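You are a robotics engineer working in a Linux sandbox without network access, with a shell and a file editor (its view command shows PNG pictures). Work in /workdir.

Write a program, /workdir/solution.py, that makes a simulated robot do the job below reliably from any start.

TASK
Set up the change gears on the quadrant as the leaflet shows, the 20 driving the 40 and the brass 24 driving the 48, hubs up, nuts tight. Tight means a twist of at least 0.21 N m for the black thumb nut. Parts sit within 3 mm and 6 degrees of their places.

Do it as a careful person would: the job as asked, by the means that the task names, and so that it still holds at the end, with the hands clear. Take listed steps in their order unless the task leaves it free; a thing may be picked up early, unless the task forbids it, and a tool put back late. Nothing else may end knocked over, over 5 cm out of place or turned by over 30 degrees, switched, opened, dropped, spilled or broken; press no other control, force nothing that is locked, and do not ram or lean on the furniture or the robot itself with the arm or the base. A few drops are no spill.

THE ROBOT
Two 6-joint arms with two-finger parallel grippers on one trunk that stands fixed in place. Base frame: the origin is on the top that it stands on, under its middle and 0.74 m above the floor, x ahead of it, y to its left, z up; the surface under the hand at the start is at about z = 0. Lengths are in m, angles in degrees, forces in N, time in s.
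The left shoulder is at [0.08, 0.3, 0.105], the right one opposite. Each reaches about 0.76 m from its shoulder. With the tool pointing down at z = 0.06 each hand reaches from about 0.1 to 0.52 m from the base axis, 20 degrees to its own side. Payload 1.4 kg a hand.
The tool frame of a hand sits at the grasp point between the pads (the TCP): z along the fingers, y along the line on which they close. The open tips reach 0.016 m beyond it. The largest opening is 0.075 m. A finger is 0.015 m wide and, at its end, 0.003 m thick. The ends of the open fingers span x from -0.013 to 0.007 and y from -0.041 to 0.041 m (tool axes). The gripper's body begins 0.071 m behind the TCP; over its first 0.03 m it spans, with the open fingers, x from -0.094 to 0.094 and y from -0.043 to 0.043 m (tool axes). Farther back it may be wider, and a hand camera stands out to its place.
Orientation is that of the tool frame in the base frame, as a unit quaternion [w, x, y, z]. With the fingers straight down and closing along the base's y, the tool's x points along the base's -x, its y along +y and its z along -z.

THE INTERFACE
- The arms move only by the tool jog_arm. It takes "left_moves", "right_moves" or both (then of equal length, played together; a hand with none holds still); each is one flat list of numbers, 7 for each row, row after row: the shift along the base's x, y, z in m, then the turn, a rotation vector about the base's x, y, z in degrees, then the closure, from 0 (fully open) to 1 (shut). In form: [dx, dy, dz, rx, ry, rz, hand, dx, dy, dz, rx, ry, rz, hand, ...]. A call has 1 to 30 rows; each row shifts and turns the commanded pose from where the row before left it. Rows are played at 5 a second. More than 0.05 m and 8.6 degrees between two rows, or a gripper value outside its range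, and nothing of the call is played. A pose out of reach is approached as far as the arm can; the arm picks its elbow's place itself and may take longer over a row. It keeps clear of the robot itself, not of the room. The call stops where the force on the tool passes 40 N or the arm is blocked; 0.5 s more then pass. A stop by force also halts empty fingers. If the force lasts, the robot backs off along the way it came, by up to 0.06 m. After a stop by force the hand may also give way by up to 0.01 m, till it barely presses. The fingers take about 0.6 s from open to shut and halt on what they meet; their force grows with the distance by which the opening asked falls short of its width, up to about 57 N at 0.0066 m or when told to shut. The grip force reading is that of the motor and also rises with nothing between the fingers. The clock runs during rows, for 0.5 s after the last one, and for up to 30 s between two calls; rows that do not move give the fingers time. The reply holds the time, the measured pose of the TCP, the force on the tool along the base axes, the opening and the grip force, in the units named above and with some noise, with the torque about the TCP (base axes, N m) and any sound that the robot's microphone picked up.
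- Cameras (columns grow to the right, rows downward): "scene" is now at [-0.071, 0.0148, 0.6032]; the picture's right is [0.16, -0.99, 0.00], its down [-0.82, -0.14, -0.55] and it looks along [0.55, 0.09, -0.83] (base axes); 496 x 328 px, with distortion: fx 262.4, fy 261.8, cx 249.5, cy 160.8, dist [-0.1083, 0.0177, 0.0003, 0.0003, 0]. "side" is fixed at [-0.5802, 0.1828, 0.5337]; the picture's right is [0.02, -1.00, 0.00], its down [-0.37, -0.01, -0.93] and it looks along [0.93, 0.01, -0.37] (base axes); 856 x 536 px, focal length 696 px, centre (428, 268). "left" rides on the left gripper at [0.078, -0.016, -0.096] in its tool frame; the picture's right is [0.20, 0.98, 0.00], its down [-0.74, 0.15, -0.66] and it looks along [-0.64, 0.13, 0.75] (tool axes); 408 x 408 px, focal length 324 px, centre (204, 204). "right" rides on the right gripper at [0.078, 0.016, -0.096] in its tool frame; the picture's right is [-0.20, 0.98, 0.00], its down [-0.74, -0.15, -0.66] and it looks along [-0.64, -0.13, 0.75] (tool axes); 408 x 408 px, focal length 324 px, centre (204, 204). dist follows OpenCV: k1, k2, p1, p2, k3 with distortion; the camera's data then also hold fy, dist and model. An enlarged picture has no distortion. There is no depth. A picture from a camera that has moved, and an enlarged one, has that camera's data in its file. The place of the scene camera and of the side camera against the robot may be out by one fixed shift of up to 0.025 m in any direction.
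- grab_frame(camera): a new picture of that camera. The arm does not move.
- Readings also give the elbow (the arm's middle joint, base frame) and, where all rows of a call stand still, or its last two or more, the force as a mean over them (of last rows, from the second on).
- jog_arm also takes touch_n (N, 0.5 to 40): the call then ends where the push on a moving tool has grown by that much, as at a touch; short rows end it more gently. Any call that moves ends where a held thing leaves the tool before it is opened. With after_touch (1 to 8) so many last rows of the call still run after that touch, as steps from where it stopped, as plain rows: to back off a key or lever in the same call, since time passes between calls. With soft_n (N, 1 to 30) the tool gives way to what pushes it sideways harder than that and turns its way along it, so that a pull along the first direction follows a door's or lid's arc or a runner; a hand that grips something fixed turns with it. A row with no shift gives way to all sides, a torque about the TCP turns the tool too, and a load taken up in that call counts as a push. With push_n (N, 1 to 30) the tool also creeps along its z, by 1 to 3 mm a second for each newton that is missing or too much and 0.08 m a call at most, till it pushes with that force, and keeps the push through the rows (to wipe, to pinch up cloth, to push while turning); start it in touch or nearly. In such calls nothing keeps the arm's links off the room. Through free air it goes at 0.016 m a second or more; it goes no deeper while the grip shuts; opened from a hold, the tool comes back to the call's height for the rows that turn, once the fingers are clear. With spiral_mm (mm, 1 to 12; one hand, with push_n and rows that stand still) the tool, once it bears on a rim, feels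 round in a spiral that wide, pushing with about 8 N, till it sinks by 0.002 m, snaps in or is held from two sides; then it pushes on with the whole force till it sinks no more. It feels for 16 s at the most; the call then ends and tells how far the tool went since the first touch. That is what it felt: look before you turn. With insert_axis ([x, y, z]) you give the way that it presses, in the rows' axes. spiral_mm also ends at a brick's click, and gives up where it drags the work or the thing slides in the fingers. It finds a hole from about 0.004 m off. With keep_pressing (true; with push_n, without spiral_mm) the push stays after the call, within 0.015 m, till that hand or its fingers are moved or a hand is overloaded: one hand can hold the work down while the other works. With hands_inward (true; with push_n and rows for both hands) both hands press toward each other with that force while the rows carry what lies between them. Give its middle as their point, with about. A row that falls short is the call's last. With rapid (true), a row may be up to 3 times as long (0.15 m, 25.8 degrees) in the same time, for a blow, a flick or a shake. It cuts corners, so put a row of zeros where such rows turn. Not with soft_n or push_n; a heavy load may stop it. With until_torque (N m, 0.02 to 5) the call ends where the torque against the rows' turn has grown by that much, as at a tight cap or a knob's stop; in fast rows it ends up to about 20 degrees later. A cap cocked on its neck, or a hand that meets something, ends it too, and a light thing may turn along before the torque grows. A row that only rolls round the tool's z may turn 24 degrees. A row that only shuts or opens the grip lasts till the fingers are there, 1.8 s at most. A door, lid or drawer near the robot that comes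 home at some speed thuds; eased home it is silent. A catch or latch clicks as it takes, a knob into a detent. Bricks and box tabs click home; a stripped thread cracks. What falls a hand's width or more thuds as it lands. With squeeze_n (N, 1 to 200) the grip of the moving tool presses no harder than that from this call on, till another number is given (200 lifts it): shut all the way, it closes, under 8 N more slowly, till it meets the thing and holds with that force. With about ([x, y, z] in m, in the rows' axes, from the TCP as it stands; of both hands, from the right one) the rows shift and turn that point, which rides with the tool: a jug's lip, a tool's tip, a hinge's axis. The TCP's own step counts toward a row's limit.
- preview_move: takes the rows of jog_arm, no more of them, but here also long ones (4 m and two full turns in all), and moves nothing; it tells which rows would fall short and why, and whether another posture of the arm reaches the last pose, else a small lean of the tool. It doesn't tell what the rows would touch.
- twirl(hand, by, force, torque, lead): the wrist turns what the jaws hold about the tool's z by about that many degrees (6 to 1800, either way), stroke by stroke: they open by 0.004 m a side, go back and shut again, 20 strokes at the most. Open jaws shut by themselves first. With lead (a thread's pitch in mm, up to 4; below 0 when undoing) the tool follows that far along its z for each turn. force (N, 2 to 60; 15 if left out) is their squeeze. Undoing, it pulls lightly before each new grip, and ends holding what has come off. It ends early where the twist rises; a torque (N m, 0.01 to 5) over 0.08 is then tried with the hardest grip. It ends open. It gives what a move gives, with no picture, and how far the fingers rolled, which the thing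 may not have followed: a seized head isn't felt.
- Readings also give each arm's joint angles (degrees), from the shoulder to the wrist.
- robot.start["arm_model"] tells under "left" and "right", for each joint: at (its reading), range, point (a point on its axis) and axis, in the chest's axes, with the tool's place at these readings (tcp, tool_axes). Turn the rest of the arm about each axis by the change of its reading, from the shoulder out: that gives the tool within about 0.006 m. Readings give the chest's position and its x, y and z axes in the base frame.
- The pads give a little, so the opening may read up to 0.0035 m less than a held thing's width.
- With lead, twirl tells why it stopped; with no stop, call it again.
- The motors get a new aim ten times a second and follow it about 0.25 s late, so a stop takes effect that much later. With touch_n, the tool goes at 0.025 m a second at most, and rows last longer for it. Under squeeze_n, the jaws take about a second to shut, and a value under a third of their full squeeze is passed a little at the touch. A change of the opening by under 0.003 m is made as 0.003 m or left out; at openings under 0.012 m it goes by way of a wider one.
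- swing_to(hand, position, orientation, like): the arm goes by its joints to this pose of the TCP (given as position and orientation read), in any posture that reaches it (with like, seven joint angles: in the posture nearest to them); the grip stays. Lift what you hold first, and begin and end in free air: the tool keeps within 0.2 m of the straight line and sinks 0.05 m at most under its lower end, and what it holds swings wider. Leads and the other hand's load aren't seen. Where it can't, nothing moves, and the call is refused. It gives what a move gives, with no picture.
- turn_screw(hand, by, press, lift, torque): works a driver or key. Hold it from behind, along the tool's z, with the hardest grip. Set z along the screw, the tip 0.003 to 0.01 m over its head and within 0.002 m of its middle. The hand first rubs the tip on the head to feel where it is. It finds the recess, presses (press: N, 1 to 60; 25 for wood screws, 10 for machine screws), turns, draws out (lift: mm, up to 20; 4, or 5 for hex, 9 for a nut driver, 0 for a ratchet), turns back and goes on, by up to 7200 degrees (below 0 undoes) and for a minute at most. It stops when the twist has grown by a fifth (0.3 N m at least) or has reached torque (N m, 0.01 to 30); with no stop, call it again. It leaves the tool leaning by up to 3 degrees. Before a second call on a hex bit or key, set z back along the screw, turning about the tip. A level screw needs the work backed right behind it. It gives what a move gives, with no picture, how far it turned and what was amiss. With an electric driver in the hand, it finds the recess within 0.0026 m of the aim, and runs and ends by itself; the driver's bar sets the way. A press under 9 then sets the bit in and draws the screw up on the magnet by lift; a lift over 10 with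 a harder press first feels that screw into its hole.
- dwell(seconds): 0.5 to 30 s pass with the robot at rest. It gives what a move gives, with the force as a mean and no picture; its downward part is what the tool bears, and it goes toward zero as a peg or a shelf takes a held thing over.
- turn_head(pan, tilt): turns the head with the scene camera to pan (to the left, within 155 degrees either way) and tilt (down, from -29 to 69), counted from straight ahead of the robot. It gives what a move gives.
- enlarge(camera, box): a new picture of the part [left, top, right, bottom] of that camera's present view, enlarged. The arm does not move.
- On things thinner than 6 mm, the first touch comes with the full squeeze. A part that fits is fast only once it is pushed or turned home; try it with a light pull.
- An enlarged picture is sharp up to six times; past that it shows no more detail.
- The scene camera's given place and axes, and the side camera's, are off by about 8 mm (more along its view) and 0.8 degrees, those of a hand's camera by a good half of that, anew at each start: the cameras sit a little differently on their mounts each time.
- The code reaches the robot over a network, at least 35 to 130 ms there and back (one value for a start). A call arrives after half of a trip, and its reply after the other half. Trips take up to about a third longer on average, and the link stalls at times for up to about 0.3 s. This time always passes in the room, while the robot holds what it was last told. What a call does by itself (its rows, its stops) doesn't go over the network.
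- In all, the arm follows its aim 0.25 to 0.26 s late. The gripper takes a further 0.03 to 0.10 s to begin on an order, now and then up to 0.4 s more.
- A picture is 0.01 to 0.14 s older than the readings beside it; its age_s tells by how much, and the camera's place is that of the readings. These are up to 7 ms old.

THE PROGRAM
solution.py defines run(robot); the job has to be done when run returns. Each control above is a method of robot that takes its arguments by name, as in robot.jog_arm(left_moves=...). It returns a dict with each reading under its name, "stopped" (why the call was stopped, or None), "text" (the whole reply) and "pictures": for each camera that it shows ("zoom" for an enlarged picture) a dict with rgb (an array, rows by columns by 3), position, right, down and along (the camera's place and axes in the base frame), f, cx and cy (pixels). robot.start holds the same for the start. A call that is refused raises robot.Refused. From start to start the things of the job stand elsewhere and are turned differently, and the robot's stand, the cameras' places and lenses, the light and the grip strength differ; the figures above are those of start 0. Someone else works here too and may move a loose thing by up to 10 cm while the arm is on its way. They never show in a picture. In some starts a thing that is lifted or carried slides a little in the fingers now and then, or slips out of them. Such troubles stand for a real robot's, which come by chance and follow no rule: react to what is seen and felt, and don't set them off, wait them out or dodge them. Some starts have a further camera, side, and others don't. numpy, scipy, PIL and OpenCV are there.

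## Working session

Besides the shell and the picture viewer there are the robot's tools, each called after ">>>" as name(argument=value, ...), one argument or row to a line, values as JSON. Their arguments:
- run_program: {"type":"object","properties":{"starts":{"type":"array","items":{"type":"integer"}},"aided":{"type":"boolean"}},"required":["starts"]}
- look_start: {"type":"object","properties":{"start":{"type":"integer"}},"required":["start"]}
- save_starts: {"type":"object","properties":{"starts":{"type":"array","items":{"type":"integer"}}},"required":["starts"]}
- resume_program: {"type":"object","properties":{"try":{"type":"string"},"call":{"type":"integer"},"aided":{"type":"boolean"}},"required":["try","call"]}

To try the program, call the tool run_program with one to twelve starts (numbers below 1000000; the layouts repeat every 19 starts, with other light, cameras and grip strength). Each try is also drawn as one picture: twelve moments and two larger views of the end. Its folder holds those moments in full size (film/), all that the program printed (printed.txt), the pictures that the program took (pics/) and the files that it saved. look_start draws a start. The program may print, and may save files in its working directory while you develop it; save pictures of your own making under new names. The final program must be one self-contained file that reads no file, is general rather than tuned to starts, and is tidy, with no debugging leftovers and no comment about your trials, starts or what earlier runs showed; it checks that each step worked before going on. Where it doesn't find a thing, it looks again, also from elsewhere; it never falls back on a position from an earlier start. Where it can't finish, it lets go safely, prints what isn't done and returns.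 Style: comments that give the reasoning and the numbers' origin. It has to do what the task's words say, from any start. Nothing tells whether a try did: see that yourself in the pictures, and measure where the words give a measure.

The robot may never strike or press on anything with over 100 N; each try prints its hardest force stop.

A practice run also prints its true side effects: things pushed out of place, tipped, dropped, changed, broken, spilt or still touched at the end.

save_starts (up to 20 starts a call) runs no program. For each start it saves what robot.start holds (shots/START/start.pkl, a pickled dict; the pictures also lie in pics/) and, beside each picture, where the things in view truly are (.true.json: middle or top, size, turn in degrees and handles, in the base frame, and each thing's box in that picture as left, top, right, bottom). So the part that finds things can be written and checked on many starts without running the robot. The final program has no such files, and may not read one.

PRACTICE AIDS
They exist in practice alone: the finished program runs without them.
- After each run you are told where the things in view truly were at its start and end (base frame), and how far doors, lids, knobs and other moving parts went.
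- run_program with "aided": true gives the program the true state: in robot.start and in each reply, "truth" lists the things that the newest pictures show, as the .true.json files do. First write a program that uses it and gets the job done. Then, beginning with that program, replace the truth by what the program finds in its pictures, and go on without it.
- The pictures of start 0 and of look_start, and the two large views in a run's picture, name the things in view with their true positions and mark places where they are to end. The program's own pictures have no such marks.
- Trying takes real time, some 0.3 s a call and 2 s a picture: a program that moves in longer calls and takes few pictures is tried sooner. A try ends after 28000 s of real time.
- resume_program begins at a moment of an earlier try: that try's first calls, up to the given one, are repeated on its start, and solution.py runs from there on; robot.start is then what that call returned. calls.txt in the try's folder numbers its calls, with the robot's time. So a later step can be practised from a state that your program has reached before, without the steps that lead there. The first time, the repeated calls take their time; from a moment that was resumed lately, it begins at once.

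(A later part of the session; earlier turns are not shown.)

```bash
cd /workdir && cat src/a_geom.py src/b_shapes.py
```

```text
import itertools

import cv2
import numpy as np
from scipy import ndimage
from scipy.optimize import least_squares
from scipy.spatial import cKDTree
from scipy.spatial.transform import Rotation

DEG = np.pi / 180
UP = np.array([0.0, 0.0, 1.0])


class Trouble(Exception):
    """A step did not work and has to be tried afresh."""


# ---------------------------------------------------------------------------
# Poses: 4 x 4 matrices, lengths in mm, angles in radians
# ---------------------------------------------------------------------------

def rot(vector):
    return cv2.Rodrigues(np.array(vector, float))[0]


def rot_log(R):
    return Rotation.from_matrix(R).as_rotvec()


def pose(R=np.eye(3), p=(0, 0, 0)):
    T = np.eye(4)
    T[:3, :3], T[:3, 3] = R, p
    return T


def inv(T):
    return pose(T[:3, :3].T, -T[:3, :3].T @ T[:3, 3])


def upright(p, yaw=0.0):
    return pose(rot(yaw * UP), p)


def yaw_of(T):
    return np.arctan2(T[1, 0], T[0, 0])


def apply(T, points):
    return np.asarray(points, float) @ T[:3, :3].T + T[:3, 3]


def moved(T, shift=(0, 0, 0), turn=(0, 0, 0)):
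    """T shifted, and turned about its own origin, both along the outer axes."""
    return pose(rot(turn) @ T[:3, :3], T[:3, 3] + shift)


def offset(A, B):
    """The shift and the turn with which moved() takes A to B."""
    return np.r_[B[:3, 3] - A[:3, 3], rot_log(B[:3, :3] @ A[:3, :3].T)]


def apart(a, b):
    return np.linalg.norm((np.asarray(a) - b)[:2])


def wrap(angle, period=2 * np.pi):
    return (angle + period / 2) % period - period / 2


def hand_axes(yaw, pitch):
    """Tool axes with the fingers closing level, pointing down and by pitch towards yaw."""
    return rot(yaw * UP) @ rot([0, np.pi - pitch, 0])


# ---------------------------------------------------------------------------
# The arm's links, from robot.start["arm_model"] with all joints turned to zero
# ---------------------------------------------------------------------------

SHOULDER, UPPER_ARM, FOREARM, WRIST = 20.0, 264.0, np.array([-60.0, 0, 245.0]), 74.0
HAND = np.array([44.0, 0, 166.3])
FOREARM_BEND = np.arctan2(FOREARM[0], FOREARM[2])
# The robot's joint ranges, but the elbow stops short of straight, where the arm cannot be steered.
JOINT_LOW = np.radians([-145, -88, 24, -88, -88, -118])
JOINT_HIGH = np.radians([145, 118, 175, 88, 88, 118])


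def links(q):
    """Elbow, forearm's end, the wrist's pose and the tool's pose, from the first joint."""
    R = rot(q[0] * UP)
    shoulder = R[:, 0] * SHOULDER
    R = R @ rot([0, q[1], 0])
    elbow = shoulder + R[:, 2] * UPPER_ARM
    R = R @ rot([0, q[2], 0])
    end = elbow + R @ FOREARM
    R = R @ rot([0, q[3], 0])
    wrist = pose(R, end + R[:, 2] * WRIST)
    R = R @ rot([q[4], 0, 0]) @ rot(q[5] * UP)
    return elbow, end, wrist, pose(R, wrist[:3, 3] + R @ HAND)


def joints(T):
    """The inverse of links(). A pose out of reach gives a straight elbow."""
    wrist = T[:3, 3] - T[:3, :3] @ HAND
    heading = np.arctan2(wrist[1], wrist[0])
    M = rot(-heading * UP) @ T[:3, :3]
    pitch = np.arctan2(M[0, 2], M[2, 2]) % (2 * np.pi)
    out = np.hypot(wrist[0], wrist[1]) - SHOULDER - WRIST * np.sin(pitch)
    up = wrist[2] - WRIST * np.cos(pitch)
    a, b = UPPER_ARM, np.linalg.norm(FOREARM)
    bend = np.arccos(np.clip((out ** 2 + up ** 2 - a * a - b * b) / (2 * a * b), -1, 1))
    shoulder = np.arctan2(out, up) - np.arctan2(b * np.sin(bend), a + b * np.cos(bend))
    elbow = bend - FOREARM_BEND
    return np.array([heading, shoulder, elbow, pitch - shoulder - elbow,
                     -np.arcsin(np.clip(M[1, 2], -1, 1)), np.arctan2(M[1, 0], M[1, 1])])


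def joint_margin(q):
    return min((q - JOINT_LOW).min(), (JOINT_HIGH - q).min())


# ---------------------------------------------------------------------------
# What the things look like. All sizes were measured in enlarged pictures.
# ---------------------------------------------------------------------------

SPACING = 1.5  # between the points that stand for an edge


def circle(radius, z, x=0.0, y=0.0):
    """Edge points, one row each: the place and the edge's direction."""
    a = np.linspace(0, 2 * np.pi, max(12, round(2 * np.pi * radius / SPACING)), endpoint=False)
    c, s = np.cos(a), np.sin(a)
    return np.c_[x + radius * c, y + radius * s, z + 0 * a, -s, c, 0 * a]


def line(*corners, spacing=SPACING):
    """Edge points along straight lines from corner to corner."""
    rows = []
    for a, b in zip(np.array(corners, float), np.array(corners[1:], float)):
        length = np.linalg.norm(b - a)
        count = max(1, round(length / spacing))
        rows += [np.r_[a + (b - a) * (k + 0.5) / count, (b - a) / length] for k in range(count)]
    return np.array(rows)


def place_edges(T, edges):
    return np.c_[apply(T, edges[:, :3]), edges[:, 3:] @ T[:3, :3].T]


class Shape:
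    """A turned part, standing on z = 0.

    rings (radius, z) are its circular edges and walls (radius, from z, to z) its outlines.
    tubes (inner radius, outer radius, from z, to z) fill it, and hide what is behind them.
    marks are the edges that depend on how it is turned; the key or keyway is along +x.
    slabs (pose, half length, half width, radius added all round, from z, to z) fill what is not round.
    """

    def __init__(self, name, rings=(), walls=(), tubes=(), marks=(), slabs=(), colour="grey", teeth=0,
                 width=0.0, grip_z=0.0, squeeze=25):
        self.name, self.walls, self.tubes, self.colour, self.teeth = name, walls, tubes, colour, teeth
        self.rings = np.vstack([np.empty((0, 6))] + [circle(*ring) for ring in rings])
        self.marks = np.vstack([np.empty((0, 6)), *marks])
        self.solids = [(np.eye(4), 0, 0, *tube[1:]) for tube in tubes] + list(slabs)
        self.radius = max([np.hypot(*solid[1:3]) + solid[3] for solid in self.solids], default=0)
        self.height = max([solid[5] for solid in self.solids], default=0)
        self.hulls = []  # point sets whose convex hulls fill it
        for T, x, y, radius, low, high in self.solids:
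            points = np.vstack([circle(max(radius, 1), z)[:, :3] for z in (low, high)])
            self.hulls.append(apply(T, points + np.sign(points) * [x, y, 0]))
        # Where it is gripped: the width there, the height of the finger tips, the force in N.
        self.width, self.grip_z, self.squeeze = width, grip_z, squeeze


# The keyway's mouth, and the foot of its 1 mm chamfer.
KEYWAY = np.vstack([line((9.6, 4, 20), (13.1, 4, 20), (13.1, -4, 20), (9.6, -4, 20), spacing=0.8),
                    line((9, 3, 19), (12.1, 3, 19), (12.1, -3, 19), (9, -3, 19), spacing=0.8)])
KEY = np.vstack([line((11.9, y, 5), (11.9, y, 37.5), (9.1, y, 40.3)) for y in (-2.27, 2.27)]
                + [line((x, -2.2, z), (x, 2.2, z), spacing=0.7) for x, z in ((11.9, 37.5), (9.1, 40.3))])
TEETH_TOP = 11.0


def tooth_edges(count):
    """The teeth seen on the gear's face. Module 2: the pitch radius in mm is the tooth count."""
    flank = [(count - 2.2, 1.7), (count, 1.25), (count + 1.85, 0.55)]
    corners = flank + [(x, -y) for x, y in flank[::-1]]
    tooth = line(*[(x, y, TEETH_TOP - 0.25) for x, y in corners], spacing=3)
    root = np.array([[count - 2.7, 0, TEETH_TOP - 0.25, 0, 1, 0]])
    pitch = 2 * np.pi / count
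    tooth = np.vstack([tooth, place_edges(upright((0, 0, 0), pitch / 2), root)])
    return np.vstack([place_edges(upright((0, 0, 0), k * pitch), tooth) for k in range(count)])


def gear(count, colour="grey"):
    return Shape(f"{count}-tooth gear",
                 rings=[(15.4, TEETH_TOP), (15.4, 19.55), (14.95, 20), (10.25, 20), (9.25, 19)],
                 walls=[(15.4, 12, 19)],
                 tubes=[(9.25, count + 2, 0, TEETH_TOP - 0.3), (9.25, 15.4, 0, 19), (10.25, 14.95, 19, 20)],
                 marks=[tooth_edges(count)], colour=colour, teeth=count,
                 width=31, grip_z=TEETH_TOP + 1.5, squeeze=50 if count > 30 else 35)


GEAR_20, GEAR_24, GEAR_32, GEAR_40, GEAR_48 = gear(20), gear(24, "warm"), gear(32), gear(40), gear(48)
BUSH = Shape("bush", rings=[(13, 0.5), (13, 3.6), (9.05, 4), (9, 43.1), (8.2, 44), (7.2, 44), (6.2, 43)],
             walls=[(9, 6, 42)], tubes=[(6.2, 13, 0, 3.6), (6.2, 9, 0, 43), (7.2, 8.2, 43, 44)],
             marks=[KEY], colour="warm", width=18, grip_z=20)
SPACER = Shape("spacer", rings=[(16, 0.45), (16, 19.55), (15.55, 20), (10.25, 20), (9.25, 19)],
               walls=[(16, 1, 19)], tubes=[(9.25, 16, 0, 19), (10.25, 15.55, 19, 20)],
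               marks=[KEYWAY], colour="red", width=32, grip_z=6)
WASHER = Shape("washer", rings=[(14, 0.4), (14, 4.6), (13.6, 5), (4.96, 5), (4.34, 4.4)],
               tubes=[(4.34, 14, 0, 4.4), (4.96, 13.6, 4.4, 5)], width=28, grip_z=0.8)
NUT = Shape("nut", rings=[(13.8, 6.8), (13.8, 17.3), (13.2, 18), (5.2, 18), (4.2, 17)],
            walls=[(13.9, 8, 16.5)], tubes=[(4.2, 9, 0, 6.8), (4.2, 13.8, 6.8, 17), (5.2, 13.2, 17, 18)],
            width=28, grip_z=6.5)
PEG_SEAT = 20.0  # a washer on the peg strip lies this high

# A stud stands on its collar: a 12 mm shaft, then an M8 thread.
SHOULDER_Z, STUD_TOP = 44.0, 60.6
STUD = Shape("stud", rings=[(15, -0.55), (6.1, 0), (6.1, SHOULDER_Z), (2.9, STUD_TOP)],
             walls=[(6, 2, 42), (3.85, 47, 58)],
             tubes=[(0, 15, -4, -0.6), (0, 6, 0, SHOULDER_Z), (0, 3.85, SHOULDER_Z, 59.5), (0, 2.9, 59.5, STUD_TOP)])

# The quadrant's frame has its origin on the collar of the middle stud.
COLLAR_Z = 35.0  # above the table
STUDS = {"A": (60.4, 0.0, 0.0), "B": (0.0, 0.0, 0.0), "C": (-64.53, -32.82, 0.0)}
PLATE_Z = -4.1
PLATE_CORNERS = [(60.4, 0, 24), (0, 0, 30), (-64.53, -32.82, 30), (11.55, -42.45, 23.8)]  # x, y, radius


def plate_edges():
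    """The outline of the quadrant's plate, which wraps its four round corners, and the hole in it."""
    corners = np.vstack([circle(r, PLATE_Z, x, y) for x, y, r in PLATE_CORNERS])[:, :2]
    hull = cv2.convexHull(corners.astype(np.float32))[:, 0]
    outline = line(*[(x, y, PLATE_Z) for x, y in (*hull, hull[0])])
    return np.vstack([outline[::2], circle(12.7, PLATE_Z, *PLATE_CORNERS[3][:2])])


PLATE = Shape("plate", marks=[plate_edges()],
              slabs=[(upright((x, y, 0)), 0, 0, radius, -16, PLATE_Z) for x, y, radius in PLATE_CORNERS]
              + [(upright((-2, -16.4, 0), 14.7 * DEG), 40, 9, 26, -16, PLATE_Z),
                 (upright((-4.5, 0, 0), 14.7 * DEG), 65, 50, 0, -COLLAR_Z, -26)])  # the last is its foot
STRIP = Shape("peg strip", slabs=[(np.eye(4), 70, 22, 0, 0, PEG_SEAT)], colour="warm")
# The leaflet's frame is at the middle of its lower edge, with x pointing behind it.
LEAFLET_WIDTH = 420
LEAFLET = Shape("leaflet", slabs=[(pose(rot([0, -62 * DEG, 0])) @ upright((150, 0, 0)), 150, LEAFLET_WIDTH / 2, 0, -5, 0),
                                  (upright((96, 0, 0)), 96, LEAFLET_WIDTH / 2, 0, 0, 5)])

# The robot's own mast, which leans back by 11 degrees, and the foot of an arm.
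MAST = Shape("mast", tubes=[(0, 52, 0, 55), (0, 42, 0, 110)],
             slabs=[(pose(rot([0, -11 * DEG, 0]), (0, 0, 90)), 0, 0, 24, 0, 350)])
ARM_FOOT = Shape("arm's foot", tubes=[(0, 55, 0, 150)], slabs=[(np.eye(4), 38, 102, 0, 0, 5)])
WALL = Shape("wall", slabs=[(upright((500, 0, 0)), 500, 2000, 0, 0, 2000)])
UNKNOWN = Shape("unknown thing", tubes=[(0, 50, 0, 44)])
# Hands travel above the tallest loose part, wherever someone may have put it.
LAYER = Shape("loose parts", slabs=[(np.eye(4), 2000, 2000, 0, 0, 44)])

# The fingers in the tool's frame, with y counted from the gripping face.
TIP_Z, TIP_X = 12.5, 5.8
FINGER_BACK = [(-6.2, 0, TIP_Z), (-10.1, 0, 8.5), (-20.5, 0, -4), (-35.3, 0, -25)]
FINGER_FRONT = [(TIP_X, 0, TIP_Z), (TIP_X, 2.5, TIP_Z), (TIP_X, 4.9, 0), (TIP_X, 7.5, -15)]
FINGER_ROOT = [(TIP_X, 0, -60), (TIP_X, 25, -60), (-70, 0, -55), (-70, 25, -60)]


def finger(points, side, opening):
    return [(x, side * (y + opening / 2), z) for x, y, z in points]


class Thing:
    """A shape at a pose. Its marks count only when it is known how it is turned."""

    def __init__(self, shape, T, turned=False):
        self.shape, self.T, self.turned = shape, T, turned
        self.surveyed = False  # whether the head measured its place, together with its neighbours'
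        self.relays = 0  # how often it was moved nearer

    @property
    def place(self):
        return self.T[:3, 3]

    def edges(self, eye):
        rows = [self.shape.rings] + [self.shape.marks] * self.turned
        x, y, _ = apply(inv(self.T), eye)
        for radius, low, high in self.shape.walls:
            for side in (-1, 1):
                a = np.arctan2(y, x) + side * np.arccos(min(1, radius / np.hypot(x, y)))
                rows.append(line(*[(radius * np.cos(a), radius * np.sin(a), z) for z in (low, high)]))
        return place_edges(self.T, np.vstack(rows))

    def hides(self, points, eye):
        """Whether the ray from each point to the eye runs through one of the tubes."""
        start = apply(inv(self.T), points)
        ray = apply(inv(self.T), eye) - start
        ray[np.abs(ray) < 1e-9] = 1e-9
        nearest = -(start[:, :2] * ray[:, :2]).sum(1) / (ray[:, :2] ** 2).sum(1)
        hidden = np.zeros(len(points), bool)
        for inner, outer, low, high in self.shape.tubes:
            a, b = np.sort(np.clip([(z - start[:, 2]) / ray[:, 2] for z in (low + 0.05, high - 0.05)], 0, 1), 0)
            r = [np.hypot(*(start[:, :2] + t[:, None] * ray[:, :2]).T) for t in (a, b, np.clip(nearest, a, b))]
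            hidden |= (b > a) & (r[2] < outer - 0.05) & (np.maximum(r[0], r[1]) > inner + 0.05)
        return hidden

    def hulls(self):
        return [apply(self.T, points) for points in self.shape.hulls]


def visible_edges(things, eye, others=()):
    edges = np.vstack([thing.edges(eye) for thing in things])
    for thing in (*things, *others):
        edges = edges[~thing.hides(edges[:, :3], eye)]
    return edges
```

```bash
cd /workdir && cat src/c_vision.py src/d_survey.py
```

```text
# ---------------------------------------------------------------------------
# Pictures
# ---------------------------------------------------------------------------

# Materials by log(red / green) and log(blue / green), counted from the green cloth of the same
# picture, which takes out the camera's colour cast. "warm" is wood, copper and brass.
MATERIALS = [("cloth", 0.03, 0.01), ("grey", 0.19, 0.15), ("grey", 0.25, 0.25),
             ("olive", 0.2, -0.08), ("olive", 0.16, -0.25), ("red", 0.95, -0.05), ("red", 0.68, 0.12),
             ("warm", 0.47, -0.15), ("warm", 0.62, -0.4), ("warm", 0.4, -0.6)]
DIRECTIONS = 12  # bins for the direction of an edge


class View:
    """A picture, and the pose T of its camera: x to the right, y down, z along the view."""

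    def __init__(self, picture, T):
        self.rgb, self.f, self.T = picture["rgb"], picture["f"], T
        self.centre = np.array([picture["cx"], picture["cy"]]) - 0.5
        self.size = np.array(self.rgb.shape[1::-1])
        self.covered = np.zeros(self.rgb.shape[:2], np.uint8)
        # The square root gives edges in shadow as much weight as bright ones.
        self.root = np.sqrt(self.rgb.astype(np.float32) + 4)
        self.others = ()  # things that may hide what is being fitted
        self.cache = {}

    @property
    def eye(self):
        return self.T[:3, 3]

    def pixels(self, points):
        X = apply(inv(self.T), points)
        return self.centre + self.f * X[..., :2] / np.maximum(X[..., 2:], 1)

    def ground(self, pixels, z):
        """The points at height z that the pixels show."""
        rays = np.insert((np.asarray(pixels) - self.centre) / self.f, 2, 1, -1) @ self.T[:3, :3].T
        return self.eye + rays * (z - self.eye[2]) / np.minimum(rays[..., 2:], -0.01)

    def mm_per_pixel(self, point):
        return max(apply(inv(self.T), point)[2], 30) / self.f

    def project(self, edges):
        """Pixels of edge points, and the directions across the edge there."""
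        u = self.pixels(edges[:, :3])
        along = self.pixels(edges[:, :3] + 0.01 * edges[:, 3:]) - u
        return u, along[:, ::-1] * [1, -1] / (np.linalg.norm(along, axis=1, keepdims=True) + 1e-12)

    def paint(self, image, hulls, corner=(0, 0), value=1):
        for points in hulls:
            points = points[apply(inv(self.T), points)[:, 2] > 15]
            if len(points) > 2:
                hull = cv2.convexHull(np.round(8 * (self.pixels(points) - corner)).astype(np.int32))
                cv2.fillConvexPoly(image, hull, value, shift=3)
        return image

    def cover(self, hulls):
        """Marks what stands in the way, with a rim of four pixels."""
        self.covered |= cv2.dilate(self.paint(np.zeros_like(self.covered), hulls), np.ones((9, 9)))

    def shows(self, pixels):
        x, y = np.clip(np.round(pixels), 0, self.size - 1).astype(int).T
        return ((pixels > 3) & (pixels < self.size - 4)).all(1) & (self.covered[y, x] == 0)

    def slopes(self, blur, scale=1.0):
        """Gradients of the three colours along x and y, in units of the picture's own grain."""
        if (blur, scale) not in self.cache:
            image = cv2.resize(self.root, None, fx=scale, fy=scale, interpolation=cv2.INTER_AREA)
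            image = cv2.GaussianBlur(image, (0, 0), blur)
            g = np.dstack([cv2.Sobel(image, cv2.CV_32F, *order, ksize=1) / 2 for order in ((1, 0), (0, 1))])
            grain = np.percentile(np.linalg.norm(g[::3, ::3], axis=2), 35)
            self.cache[blur, scale] = g / max(grain, 0.02)
        return self.cache[blur, scale]

    def across(self, pixels, normals, steps, blur=0.8):
        """Edge strength along the normals, averaged over three pixels of the edge's length."""
        g, total = self.slopes(blur), 0
        for k in (-1.5, 0, 1.5):
            start = pixels + k * normals[:, ::-1] * [-1, 1]
            at = (start[:, None] + normals[:, None] * steps[:, None]).astype(np.float32)
            for i in (0, 1):
                part = np.ascontiguousarray(g[..., 3 * i:3 * i + 3])
                total = total + cv2.remap(part, at, None, cv2.INTER_LINEAR) * normals[:, i, None, None]
        return np.linalg.norm(total, axis=2) / 3

    def edge_maps(self, scale):
        """For each direction, 0 to 1: how clearly an edge across it passes each pixel."""
        if scale not in self.cache:
            g = self.slopes(0.9, scale)
            G = [np.linalg.norm(g[..., :3] * np.float32(np.cos(a)) + g[..., 3:] * np.float32(np.sin(a)), axis=2)
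                 for a in np.arange(DIRECTIONS) * np.pi / DIRECTIONS]
            G = [np.maximum(G[k] - G[k - DIRECTIONS // 2], 0) for k in range(DIRECTIONS)]
            self.cache[scale] = np.array([cv2.GaussianBlur(e / (e + 3), (0, 0), 0.7) for e in G])
        return self.cache[scale]

    def chroma(self):
        L = np.log(cv2.GaussianBlur(self.rgb.astype(np.float32), (0, 0), 1.2) + 3)
        return L[..., [0, 2]] - L[..., 1:2]

    def material(self, name):
        """Where the picture shows that material. An eighth of the picture has to be cloth."""
        if "material" not in self.cache:
            chroma = self.chroma()
            lit = chroma[self.rgb[..., 1] > 25]
            chroma -= np.median(lit[lit[:, 0] <= np.percentile(lit[:, 0], 20)], 0) if len(lit) else 0
            self.cache["material"] = np.argmin([((chroma - np.float32(m[1:])) ** 2).sum(2) for m in MATERIALS], 0)
        return np.array([m[0] == name for m in MATERIALS], np.uint8)[self.cache["material"]]


def search(view, guesses, pivot, spread, grain):
    """Tries each guess (a set of edges) at every shift in the picture, in steps of grain mm.

    Returns the index of the best guess and its shift in the world.
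    """
    mm = view.mm_per_pixel(pivot)
    scale = min(1.0, 2 ** (round(2 * np.log2(mm / grain)) / 2))
    reach = int(2.5 * spread * scale / mm) + 2
    pad = reach + 1
    maps = np.pad(view.edge_maps(scale), ((0, 0), (pad, pad), (pad, pad)))
    steps = np.arange(-reach, reach + 1) * mm / scale
    penalty = 0.01 * (steps ** 2 + steps[:, None] ** 2) / (spread + grain) ** 2
    best = (-1.0, 0, np.zeros(3))
    for index, edges in enumerate(guesses):
        u, n = view.project(edges)
        seen = view.shows(u)
        bins = np.round(np.arctan2(n[:, 1], n[:, 0]) / np.pi * DIRECTIONS).astype(int) % DIRECTIONS
        corners = np.round((u[seen] + 0.5) * scale - 0.5).astype(int) + pad - reach
        total = sum(maps[k, y:y + len(steps), x:x + len(steps)] for k, (x, y) in zip(bins[seen], corners))
        score = total / (seen.sum() + 10) - penalty
        if score.max() > best[0]:
            y, x = np.unravel_index(score.argmax(), score.shape)
            best = (score.max(), index, view.T[:3, :2] @ steps[[x, y]])
    return best[1:]


class Fit:
    """Moves things, as one body, onto the edges in a picture.

    expected is where the body's frame T should be, and sigma its doubt (shift, then turn).
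    The result is T, its covariance, and the share of the edges that the picture bears out.
    """

    def __init__(self, view, things, T, expected, sigma):
        local = [(thing, inv(T) @ thing.T) for thing in things]
        mm = view.mm_per_pixel(T[:3, 3])
        # Blur and chamfers leave the apparent size in doubt by about 0.15 mm, and with it the range.
        # A seventh unknown, a false shift along the line of sight, takes that up.
        size = np.std(visible_edges(things, view.eye)[:, :3], 0).max() * 1.4
        sight = (T[:3, 3] - view.eye) * 0.15 / size
        prior = np.diag(1 / np.r_[sigma, 1.0] ** 2)
        x = np.r_[offset(expected, T), 0.0]
        H, self.share = prior, 0.0
        for window in (1.0, 0.8, 0.6, 0.45, 0.3, 0.3, 0.3):
            seeming = moved(expected, x[:3] + x[6] * sight, x[3:6])
            edges = visible_edges([Thing(t.shape, seeming @ L, t.turned) for t, L in local], view.eye, view.others)
            u, n = view.project(edges)
            seen = view.shows(u)
            if seen.sum() < 20:
                break
            P, u, n = edges[seen, :3], u[seen], n[seen]
            reach = max(window / mm, 1.5 + 1.5 * window)
            miss, weight = nearest_edges(view, u, n, reach)
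            weight /= (1 + (miss / (0.35 * reach)) ** 2) ** 2
            normal = np.stack([((view.pixels(P + 0.01 * e) - u) * n).sum(1) / 0.01 for e in np.eye(3)], 1)
            J = np.c_[normal, np.cross(P - seeming[:3, 3], normal), normal @ sight]
            # Neighbouring points err together, so four of them count as one measurement.
            Jw = J * (weight / 4 / (0.3 ** 2 + (0.05 / mm) ** 2))[:, None]
            H = Jw.T @ J + prior
            x += np.linalg.solve(H, Jw.T @ miss - prior @ x)
            self.share = weight.mean()
        self.T, self.covariance = moved(expected, x[:3], x[3:6]), np.linalg.inv(H)[:6, :6]
        self.seeming = moved(self.T, x[6] * sight)


def nearest_edges(view, pixels, normals, reach):
    """How far along its normal each pixel is from an edge, and how clear that edge is, 0 to 1."""
    steps = np.arange(-np.ceil(reach) - 1, np.ceil(reach) + 1.1, 0.5)
    g = view.across(pixels, normals, steps)
    peaks = g[:, 1:-1] * ((g[:, 1:-1] >= g[:, 2:]) & (g[:, 1:-1] > g[:, :-2]))
    i = (np.minimum(peaks, 10) * np.exp(-(steps[1:-1] / reach) ** 2)).argmax(1)
    k = np.arange(len(pixels))
    a, b, c = g[k, i], g[k, i + 1], g[k, i + 2]
    between = np.clip(0.25 * (a - c) / np.minimum(a - 2 * b + c, -1e-6), -0.5, 0.5)
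    return steps[i + 1] + between, np.clip((peaks[k, i] - 1) / 3, 0, 1)


def locate(view, things, T, sigma, turns=(0.0,)):
    """Searches for a body whose frame is about T, at each of the turns about its axis, and fits it."""
    def body(frame):
        return [Thing(thing.shape, frame @ inv(T) @ thing.T, thing.turned) for thing in things]

    def outline(frame):
        edges = visible_edges(body(frame), view.eye, view.others)
        return place_edges(inv(frame), edges[::len(edges) // 400 + 1])

    sight = T[:3, 3] - view.eye
    points = visible_edges(things, view.eye)[:, :3]
    size = np.linalg.norm(points - points.mean(0), axis=1).max()
    # Shifts across the view are all tried. Range and turns are tried in steps that halve each round.
    spread = max(sigma[:3])
    steps = 1.2 * np.array([np.linalg.norm(sight * sigma[:3]) / (sight @ sight), *sigma[3:]])
    frames = [T @ upright((0, 0, 0), turn) for turn in turns]
    expected = None
    while expected is None or size * steps.max() > 0.4:
        grain = max(0.3, spread / 15, size * steps.max() / 2.5)
        grid = list(itertools.product(*[(0, -step, step) if size * step > 0.8 * grain else (0,) for step in steps]))
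        trials = [(moved(frame, sight * d, turn), edges) for frame, edges in zip(frames, map(outline, frames))
                  for d, *turn in grid]
        index, shift = search(view, [place_edges(*trial) for trial in trials], T[:3, 3], spread, grain)
        expected = frames[index // len(grid)] if expected is None else expected
        frames, spread, steps = [moved(trials[index][0], shift)], max(spread / 3, 1), steps * 0.6
    return Fit(view, body(frames[0]), frames[0], expected, sigma)


def edge_strength(view, edges):
    """0 to 1 for each edge point; not a number where the picture does not show it."""
    u, n = view.project(edges)
    g = view.across(u, n, np.array([-1.0, 0, 1]) * max(0.7, 0.15 / view.mm_per_pixel(edges[0, :3]))).max(1)
    return np.where(view.shows(u), g / (g + 4), np.nan)



def key_scores(view, thing, others, yaws):
    """For each yaw, 0 to 1: how well the picture shows the thing's key or keyway there."""
    mm = view.mm_per_pixel(thing.place)
    plain, across = view.project(visible_edges([Thing(thing.shape, thing.T), *others], view.eye))
    tree = cKDTree(plain)
    frames = [thing.T @ upright((0, 0, 0), yaw - yaw_of(thing.T)) for yaw in yaws]
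    marks = KEY if thing.shape is BUSH else KEYWAY
    edges = np.vstack([place_edges(T, marks) for T in frames])
    strength = edge_strength(view, edges)
    for other in (thing, *others):
        strength[other.hides(edges[:, :3], view.eye)] = np.nan
    # An edge that runs along one of the round edges would be there without the key, too.
    u, n = view.project(edges)
    distance, k = tree.query(u)
    strength[(distance * mm < 1.2) & (np.abs(((u - plain[k]) * across[k]).sum(1)) * mm < 0.5)
             & (np.abs((n * across[k]).sum(1)) > 0.9)] = np.nan
    strength = strength.reshape(len(yaws), -1)
    scores = np.nansum(strength, 1) / (np.isfinite(strength).sum(1) + 0.25 * len(marks))
    if thing.shape is BUSH:
        return scores
    # The notch also differs in colour from the face round it. Closing wipes out a printed number's strokes.
    notch = [(x, y, 20) for x in (10.4, 11.1, 11.8) for y in (-2, -1, 0, 1, 2)]
    u = view.pixels(np.array([apply(T, notch) for T in frames])).astype(np.float32)
    wiped = cv2.morphologyEx(cv2.GaussianBlur(view.root, (0, 0), 0.7), cv2.MORPH_CLOSE, np.ones((int(1 / mm) + 1,) * 2))
    colours = cv2.remap(wiped, u, None, cv2.INTER_LINEAR)
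    contrast = np.median(np.linalg.norm(colours - np.median(colours, (0, 1)), axis=2), 1)
    return scores * np.sqrt(ndimage.maximum_filter1d(contrast, len(yaws) // 15 | 1, mode="wrap") / contrast.max())


def key_yaw(view, thing, others=()):
    """The direction of the key or keyway, if the picture leaves no doubt. A gear's lies under a tooth."""
    yaws = yaw_of(thing.T) + np.linspace(0, 2 * np.pi, thing.shape.teeth or 240, endpoint=False)
    scores = key_scores(view, thing, others, yaws)
    best = yaws[scores.argmax()]
    rival = scores[np.abs(wrap(yaws - best)) > 25 * DEG].max()
    # A key is measured well only while its outer face is turned to the camera.
    towards = np.arctan2(*(view.eye - thing.place)[1::-1])
    if thing.shape is BUSH and (abs(wrap(best - towards)) > 75 * DEG or scores.max() < 0.35):
        return None
    return best if scores.max() > max(0.15, 1.35 * rival) else None
# ---------------------------------------------------------------------------
# Finding things on the table by their outline against the cloth
# ---------------------------------------------------------------------------

def quadrant_things(T):
    return [Thing(PLATE, T, True)] + [Thing(STUD, T @ upright(place)) for place in STUDS.values()]


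def stitch(whole, tiles, zoom):
    """One large picture from enlarged tiles, which all share the axes of the whole one."""
    f, centre = whole["f"] * zoom, np.array([whole["cx"], whole["cy"]]) * zoom
    size = tuple(int(side * zoom) for side in whole["rgb"].shape[1::-1])
    rgb = np.zeros((size[1], size[0], 3), np.uint8)
    for tile in (whole, *tiles):
        scale = f / tile["f"]
        x, y = centre - 0.5 - scale * (np.array([tile["cx"], tile["cy"]]) - 0.5)
        cv2.warpAffine(tile["rgb"], np.array([[scale, 0, x], [0, scale, y]]), size, rgb,
                       cv2.INTER_LINEAR, cv2.BORDER_TRANSPARENT)
    return dict(whole, rgb=rgb, f=f, cx=centre[0], cy=centre[1])


def from_above(view, image, z=0.0, step=4.0):
    """The image laid onto the level z, and the points that its pixels stand for."""
    x, y = np.meshgrid(np.arange(-200, 1000, step), np.arange(-700, 900, step), indexing="ij")
    points = np.dstack([x, y, z + 0 * x])
    return cv2.remap(image, view.pixels(points).astype(np.float32), None, cv2.INTER_NEAREST), points


def largest_patch(mask):
    labels, count = ndimage.label(mask)
    return labels == 1 + np.bincount(labels.ravel(), minlength=count + 2)[1:].argmax()


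def find_quadrant(view):
    """The plate is the only large olive patch that lies within the cloth."""
    cloth, points = from_above(view, view.material("cloth"), COLLAR_Z)
    olive = from_above(view, view.material("olive"), COLLAR_Z)[0]
    olive = largest_patch(ndimage.binary_opening(olive & ndimage.binary_fill_holes(cloth), iterations=2))
    if olive.sum() < 100:
        return None
    # The plate's middle is 15 mm from the middle stud, in a direction that is not known yet.
    T = upright(points[olive].mean(0))
    T = locate(view, quadrant_things(T), T, np.array([20, 20, 3, 0.01, 0.01, 0.05]), np.arange(0, 360, 5) * DEG).T
    for _ in range(2):
        fit = locate(view, quadrant_things(T), T, np.array([12, 12, 18, 0.014, 0.014, 0.05]))
        T = fit.T
    return fit


def find_leaflet(view):
    """The leaflet's lower edge has bright paper behind it, and cloth before it and past both ends."""
    cloth, points = from_above(view, view.material("cloth").astype(np.float32))
    light = from_above(view, view.rgb[..., 1].astype(np.float32))[0]
    paper = (1 - cloth) * (light > 1.15 * np.median(light[cloth > 0]))
    x, y = np.mgrid[-240:241:4, -240:241:4]
    best = (0.0, None)
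    for yaw in np.arange(-90, 90, 1.5) * DEG:
        behind, along = x * np.cos(yaw) + y * np.sin(yaw), np.abs(y * np.cos(yaw) - x * np.sin(yaw))
        within = along < LEAFLET_WIDTH / 2
        bands = [(paper, within & (behind > 0) & (behind < 16)), (cloth, within & (behind < 0) & (behind > -12)),
                 (cloth, ~within & (along < LEAFLET_WIDTH / 2 + 24) & (behind > 0) & (behind < 12))]
        score = sum(cv2.filter2D(image, -1, np.float32(band / band.sum())) for image, band in bands) / 3
        if score.max() > best[0]:
            best = (score.max(), upright(points.reshape(-1, 3)[score.argmax()], yaw))
    return [Thing(LEAFLET, best[1])] if best[0] > 0.7 else []


def find_table(view):
    """The corners of the cloth's outline."""
    cloth, points = from_above(view, view.material("cloth"))
    cloth = points[largest_patch(ndimage.binary_opening(cloth, iterations=3))]
    return cv2.approxPolyDP(cv2.convexHull(cloth[:, :2].astype(np.float32)), 8, True)[:, 0]


def match_outline(view, thing, reach):
    """Slides the thing's outline over the picture, by up to reach pixels.

    The score is 1 where its material fills the outline and a 4 mm band round it has none.
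    Returns the best places with their scores.
    """
    name = thing.shape.colour
    if name not in view.cache:
        view.cache[name] = (view.material(name) - np.float32(0.5)) * (view.covered == 0)
    hulls = thing.hulls()
    u = view.pixels(np.vstack(hulls))
    band = int(np.ceil(4 / view.mm_per_pixel(thing.place)))
    corner = np.floor(u.min(0)).astype(int) - band - 1
    size = np.ceil(u.max(0)).astype(int) + band + 2 - corner
    if size.max() > view.size.max():
        return []
    inside = view.paint(np.zeros(size[::-1], np.uint8), hulls, corner)
    ring = cv2.dilate(inside, cv2.getStructuringElement(cv2.MORPH_ELLIPSE, (2 * band + 1,) * 2)) - inside
    window = cv2.warpAffine(view.cache[name], np.c_[np.eye(2), reach - corner], tuple(size + 2 * reach),
                            flags=cv2.INTER_NEAREST)
    score = cv2.matchTemplate(window, np.float32(inside / inside.sum() - ring / ring.sum()), cv2.TM_CCORR)
    middle = thing.place + UP * thing.shape.height / 2
    found = []
    for y, x in np.argwhere((score > 0.25) & (score >= ndimage.maximum_filter(score, 3 * band))):
        shift = view.ground(view.pixels(middle) + (x - reach, y - reach), middle[2]) - middle
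        found.append((float(score[y, x]), Thing(thing.shape, moved(thing.T, shift))))
    return sorted(found, key=lambda pair: -pair[0])[:4]


def sightings(view, shape, wanted, z=0.0, yaws=(0.0,)):
    """Scored things of that shape, best first, from wherever wanted(place) holds."""
    # Over a step of 7 degrees the outline changes little.
    step = int(0.12 * view.f)
    mask = view.material(shape.colour) * (view.covered == 0)
    found = []
    for x, y in itertools.product(*[range(step // 2, side, step) for side in view.size]):
        place = view.ground((x, y), z + shape.height / 2) * [1, 1, 0] + UP * z
        near = mask[max(y - step, 0):y + step, max(x - step, 0):x + step]
        if near.sum() < 30 or not wanted(place, 2 * step * view.mm_per_pixel(place)):
            continue
        for yaw in yaws:
            for _, thing in match_outline(view, Thing(shape, upright(place, yaw)), step // 2 + 2):
                found += match_outline(view, thing, step // 6)[:1]
    return sorted([pair for pair in found if wanted(pair[1].place, 0)], key=lambda pair: -pair[0])


def find_strip(view, wanted):
    """The washers hide part of its wood, so it scores less than other things."""
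    found = sightings(view, STRIP, wanted, yaws=np.arange(0, 180, 10) * DEG)
    if not found or found[0][0] < 0.4:
        return None
    turned = [Thing(STRIP, moved(found[0][1].T, turn=UP * angle * DEG)) for angle in range(-6, 7, 2)]
    return max((pair for strip in turned for pair in match_outline(view, strip, 12)), key=lambda pair: pair[0])[1]


def shade_fits(view, thing):
    """Nuts and washers are alike in size and hue, but a washer is lighter than the cloth and a nut is not."""
    if thing.shape not in (NUT, WASHER):
        return True
    inside = view.paint(np.zeros_like(view.covered), thing.hulls())
    around = cv2.dilate(inside, np.ones((25, 25))) & view.material("cloth")
    light = around.any() and np.median(view.rgb[inside > 0]) > 1.2 * np.median(view.rgb[around > 0])
    return light == (thing.shape is WASHER)
```

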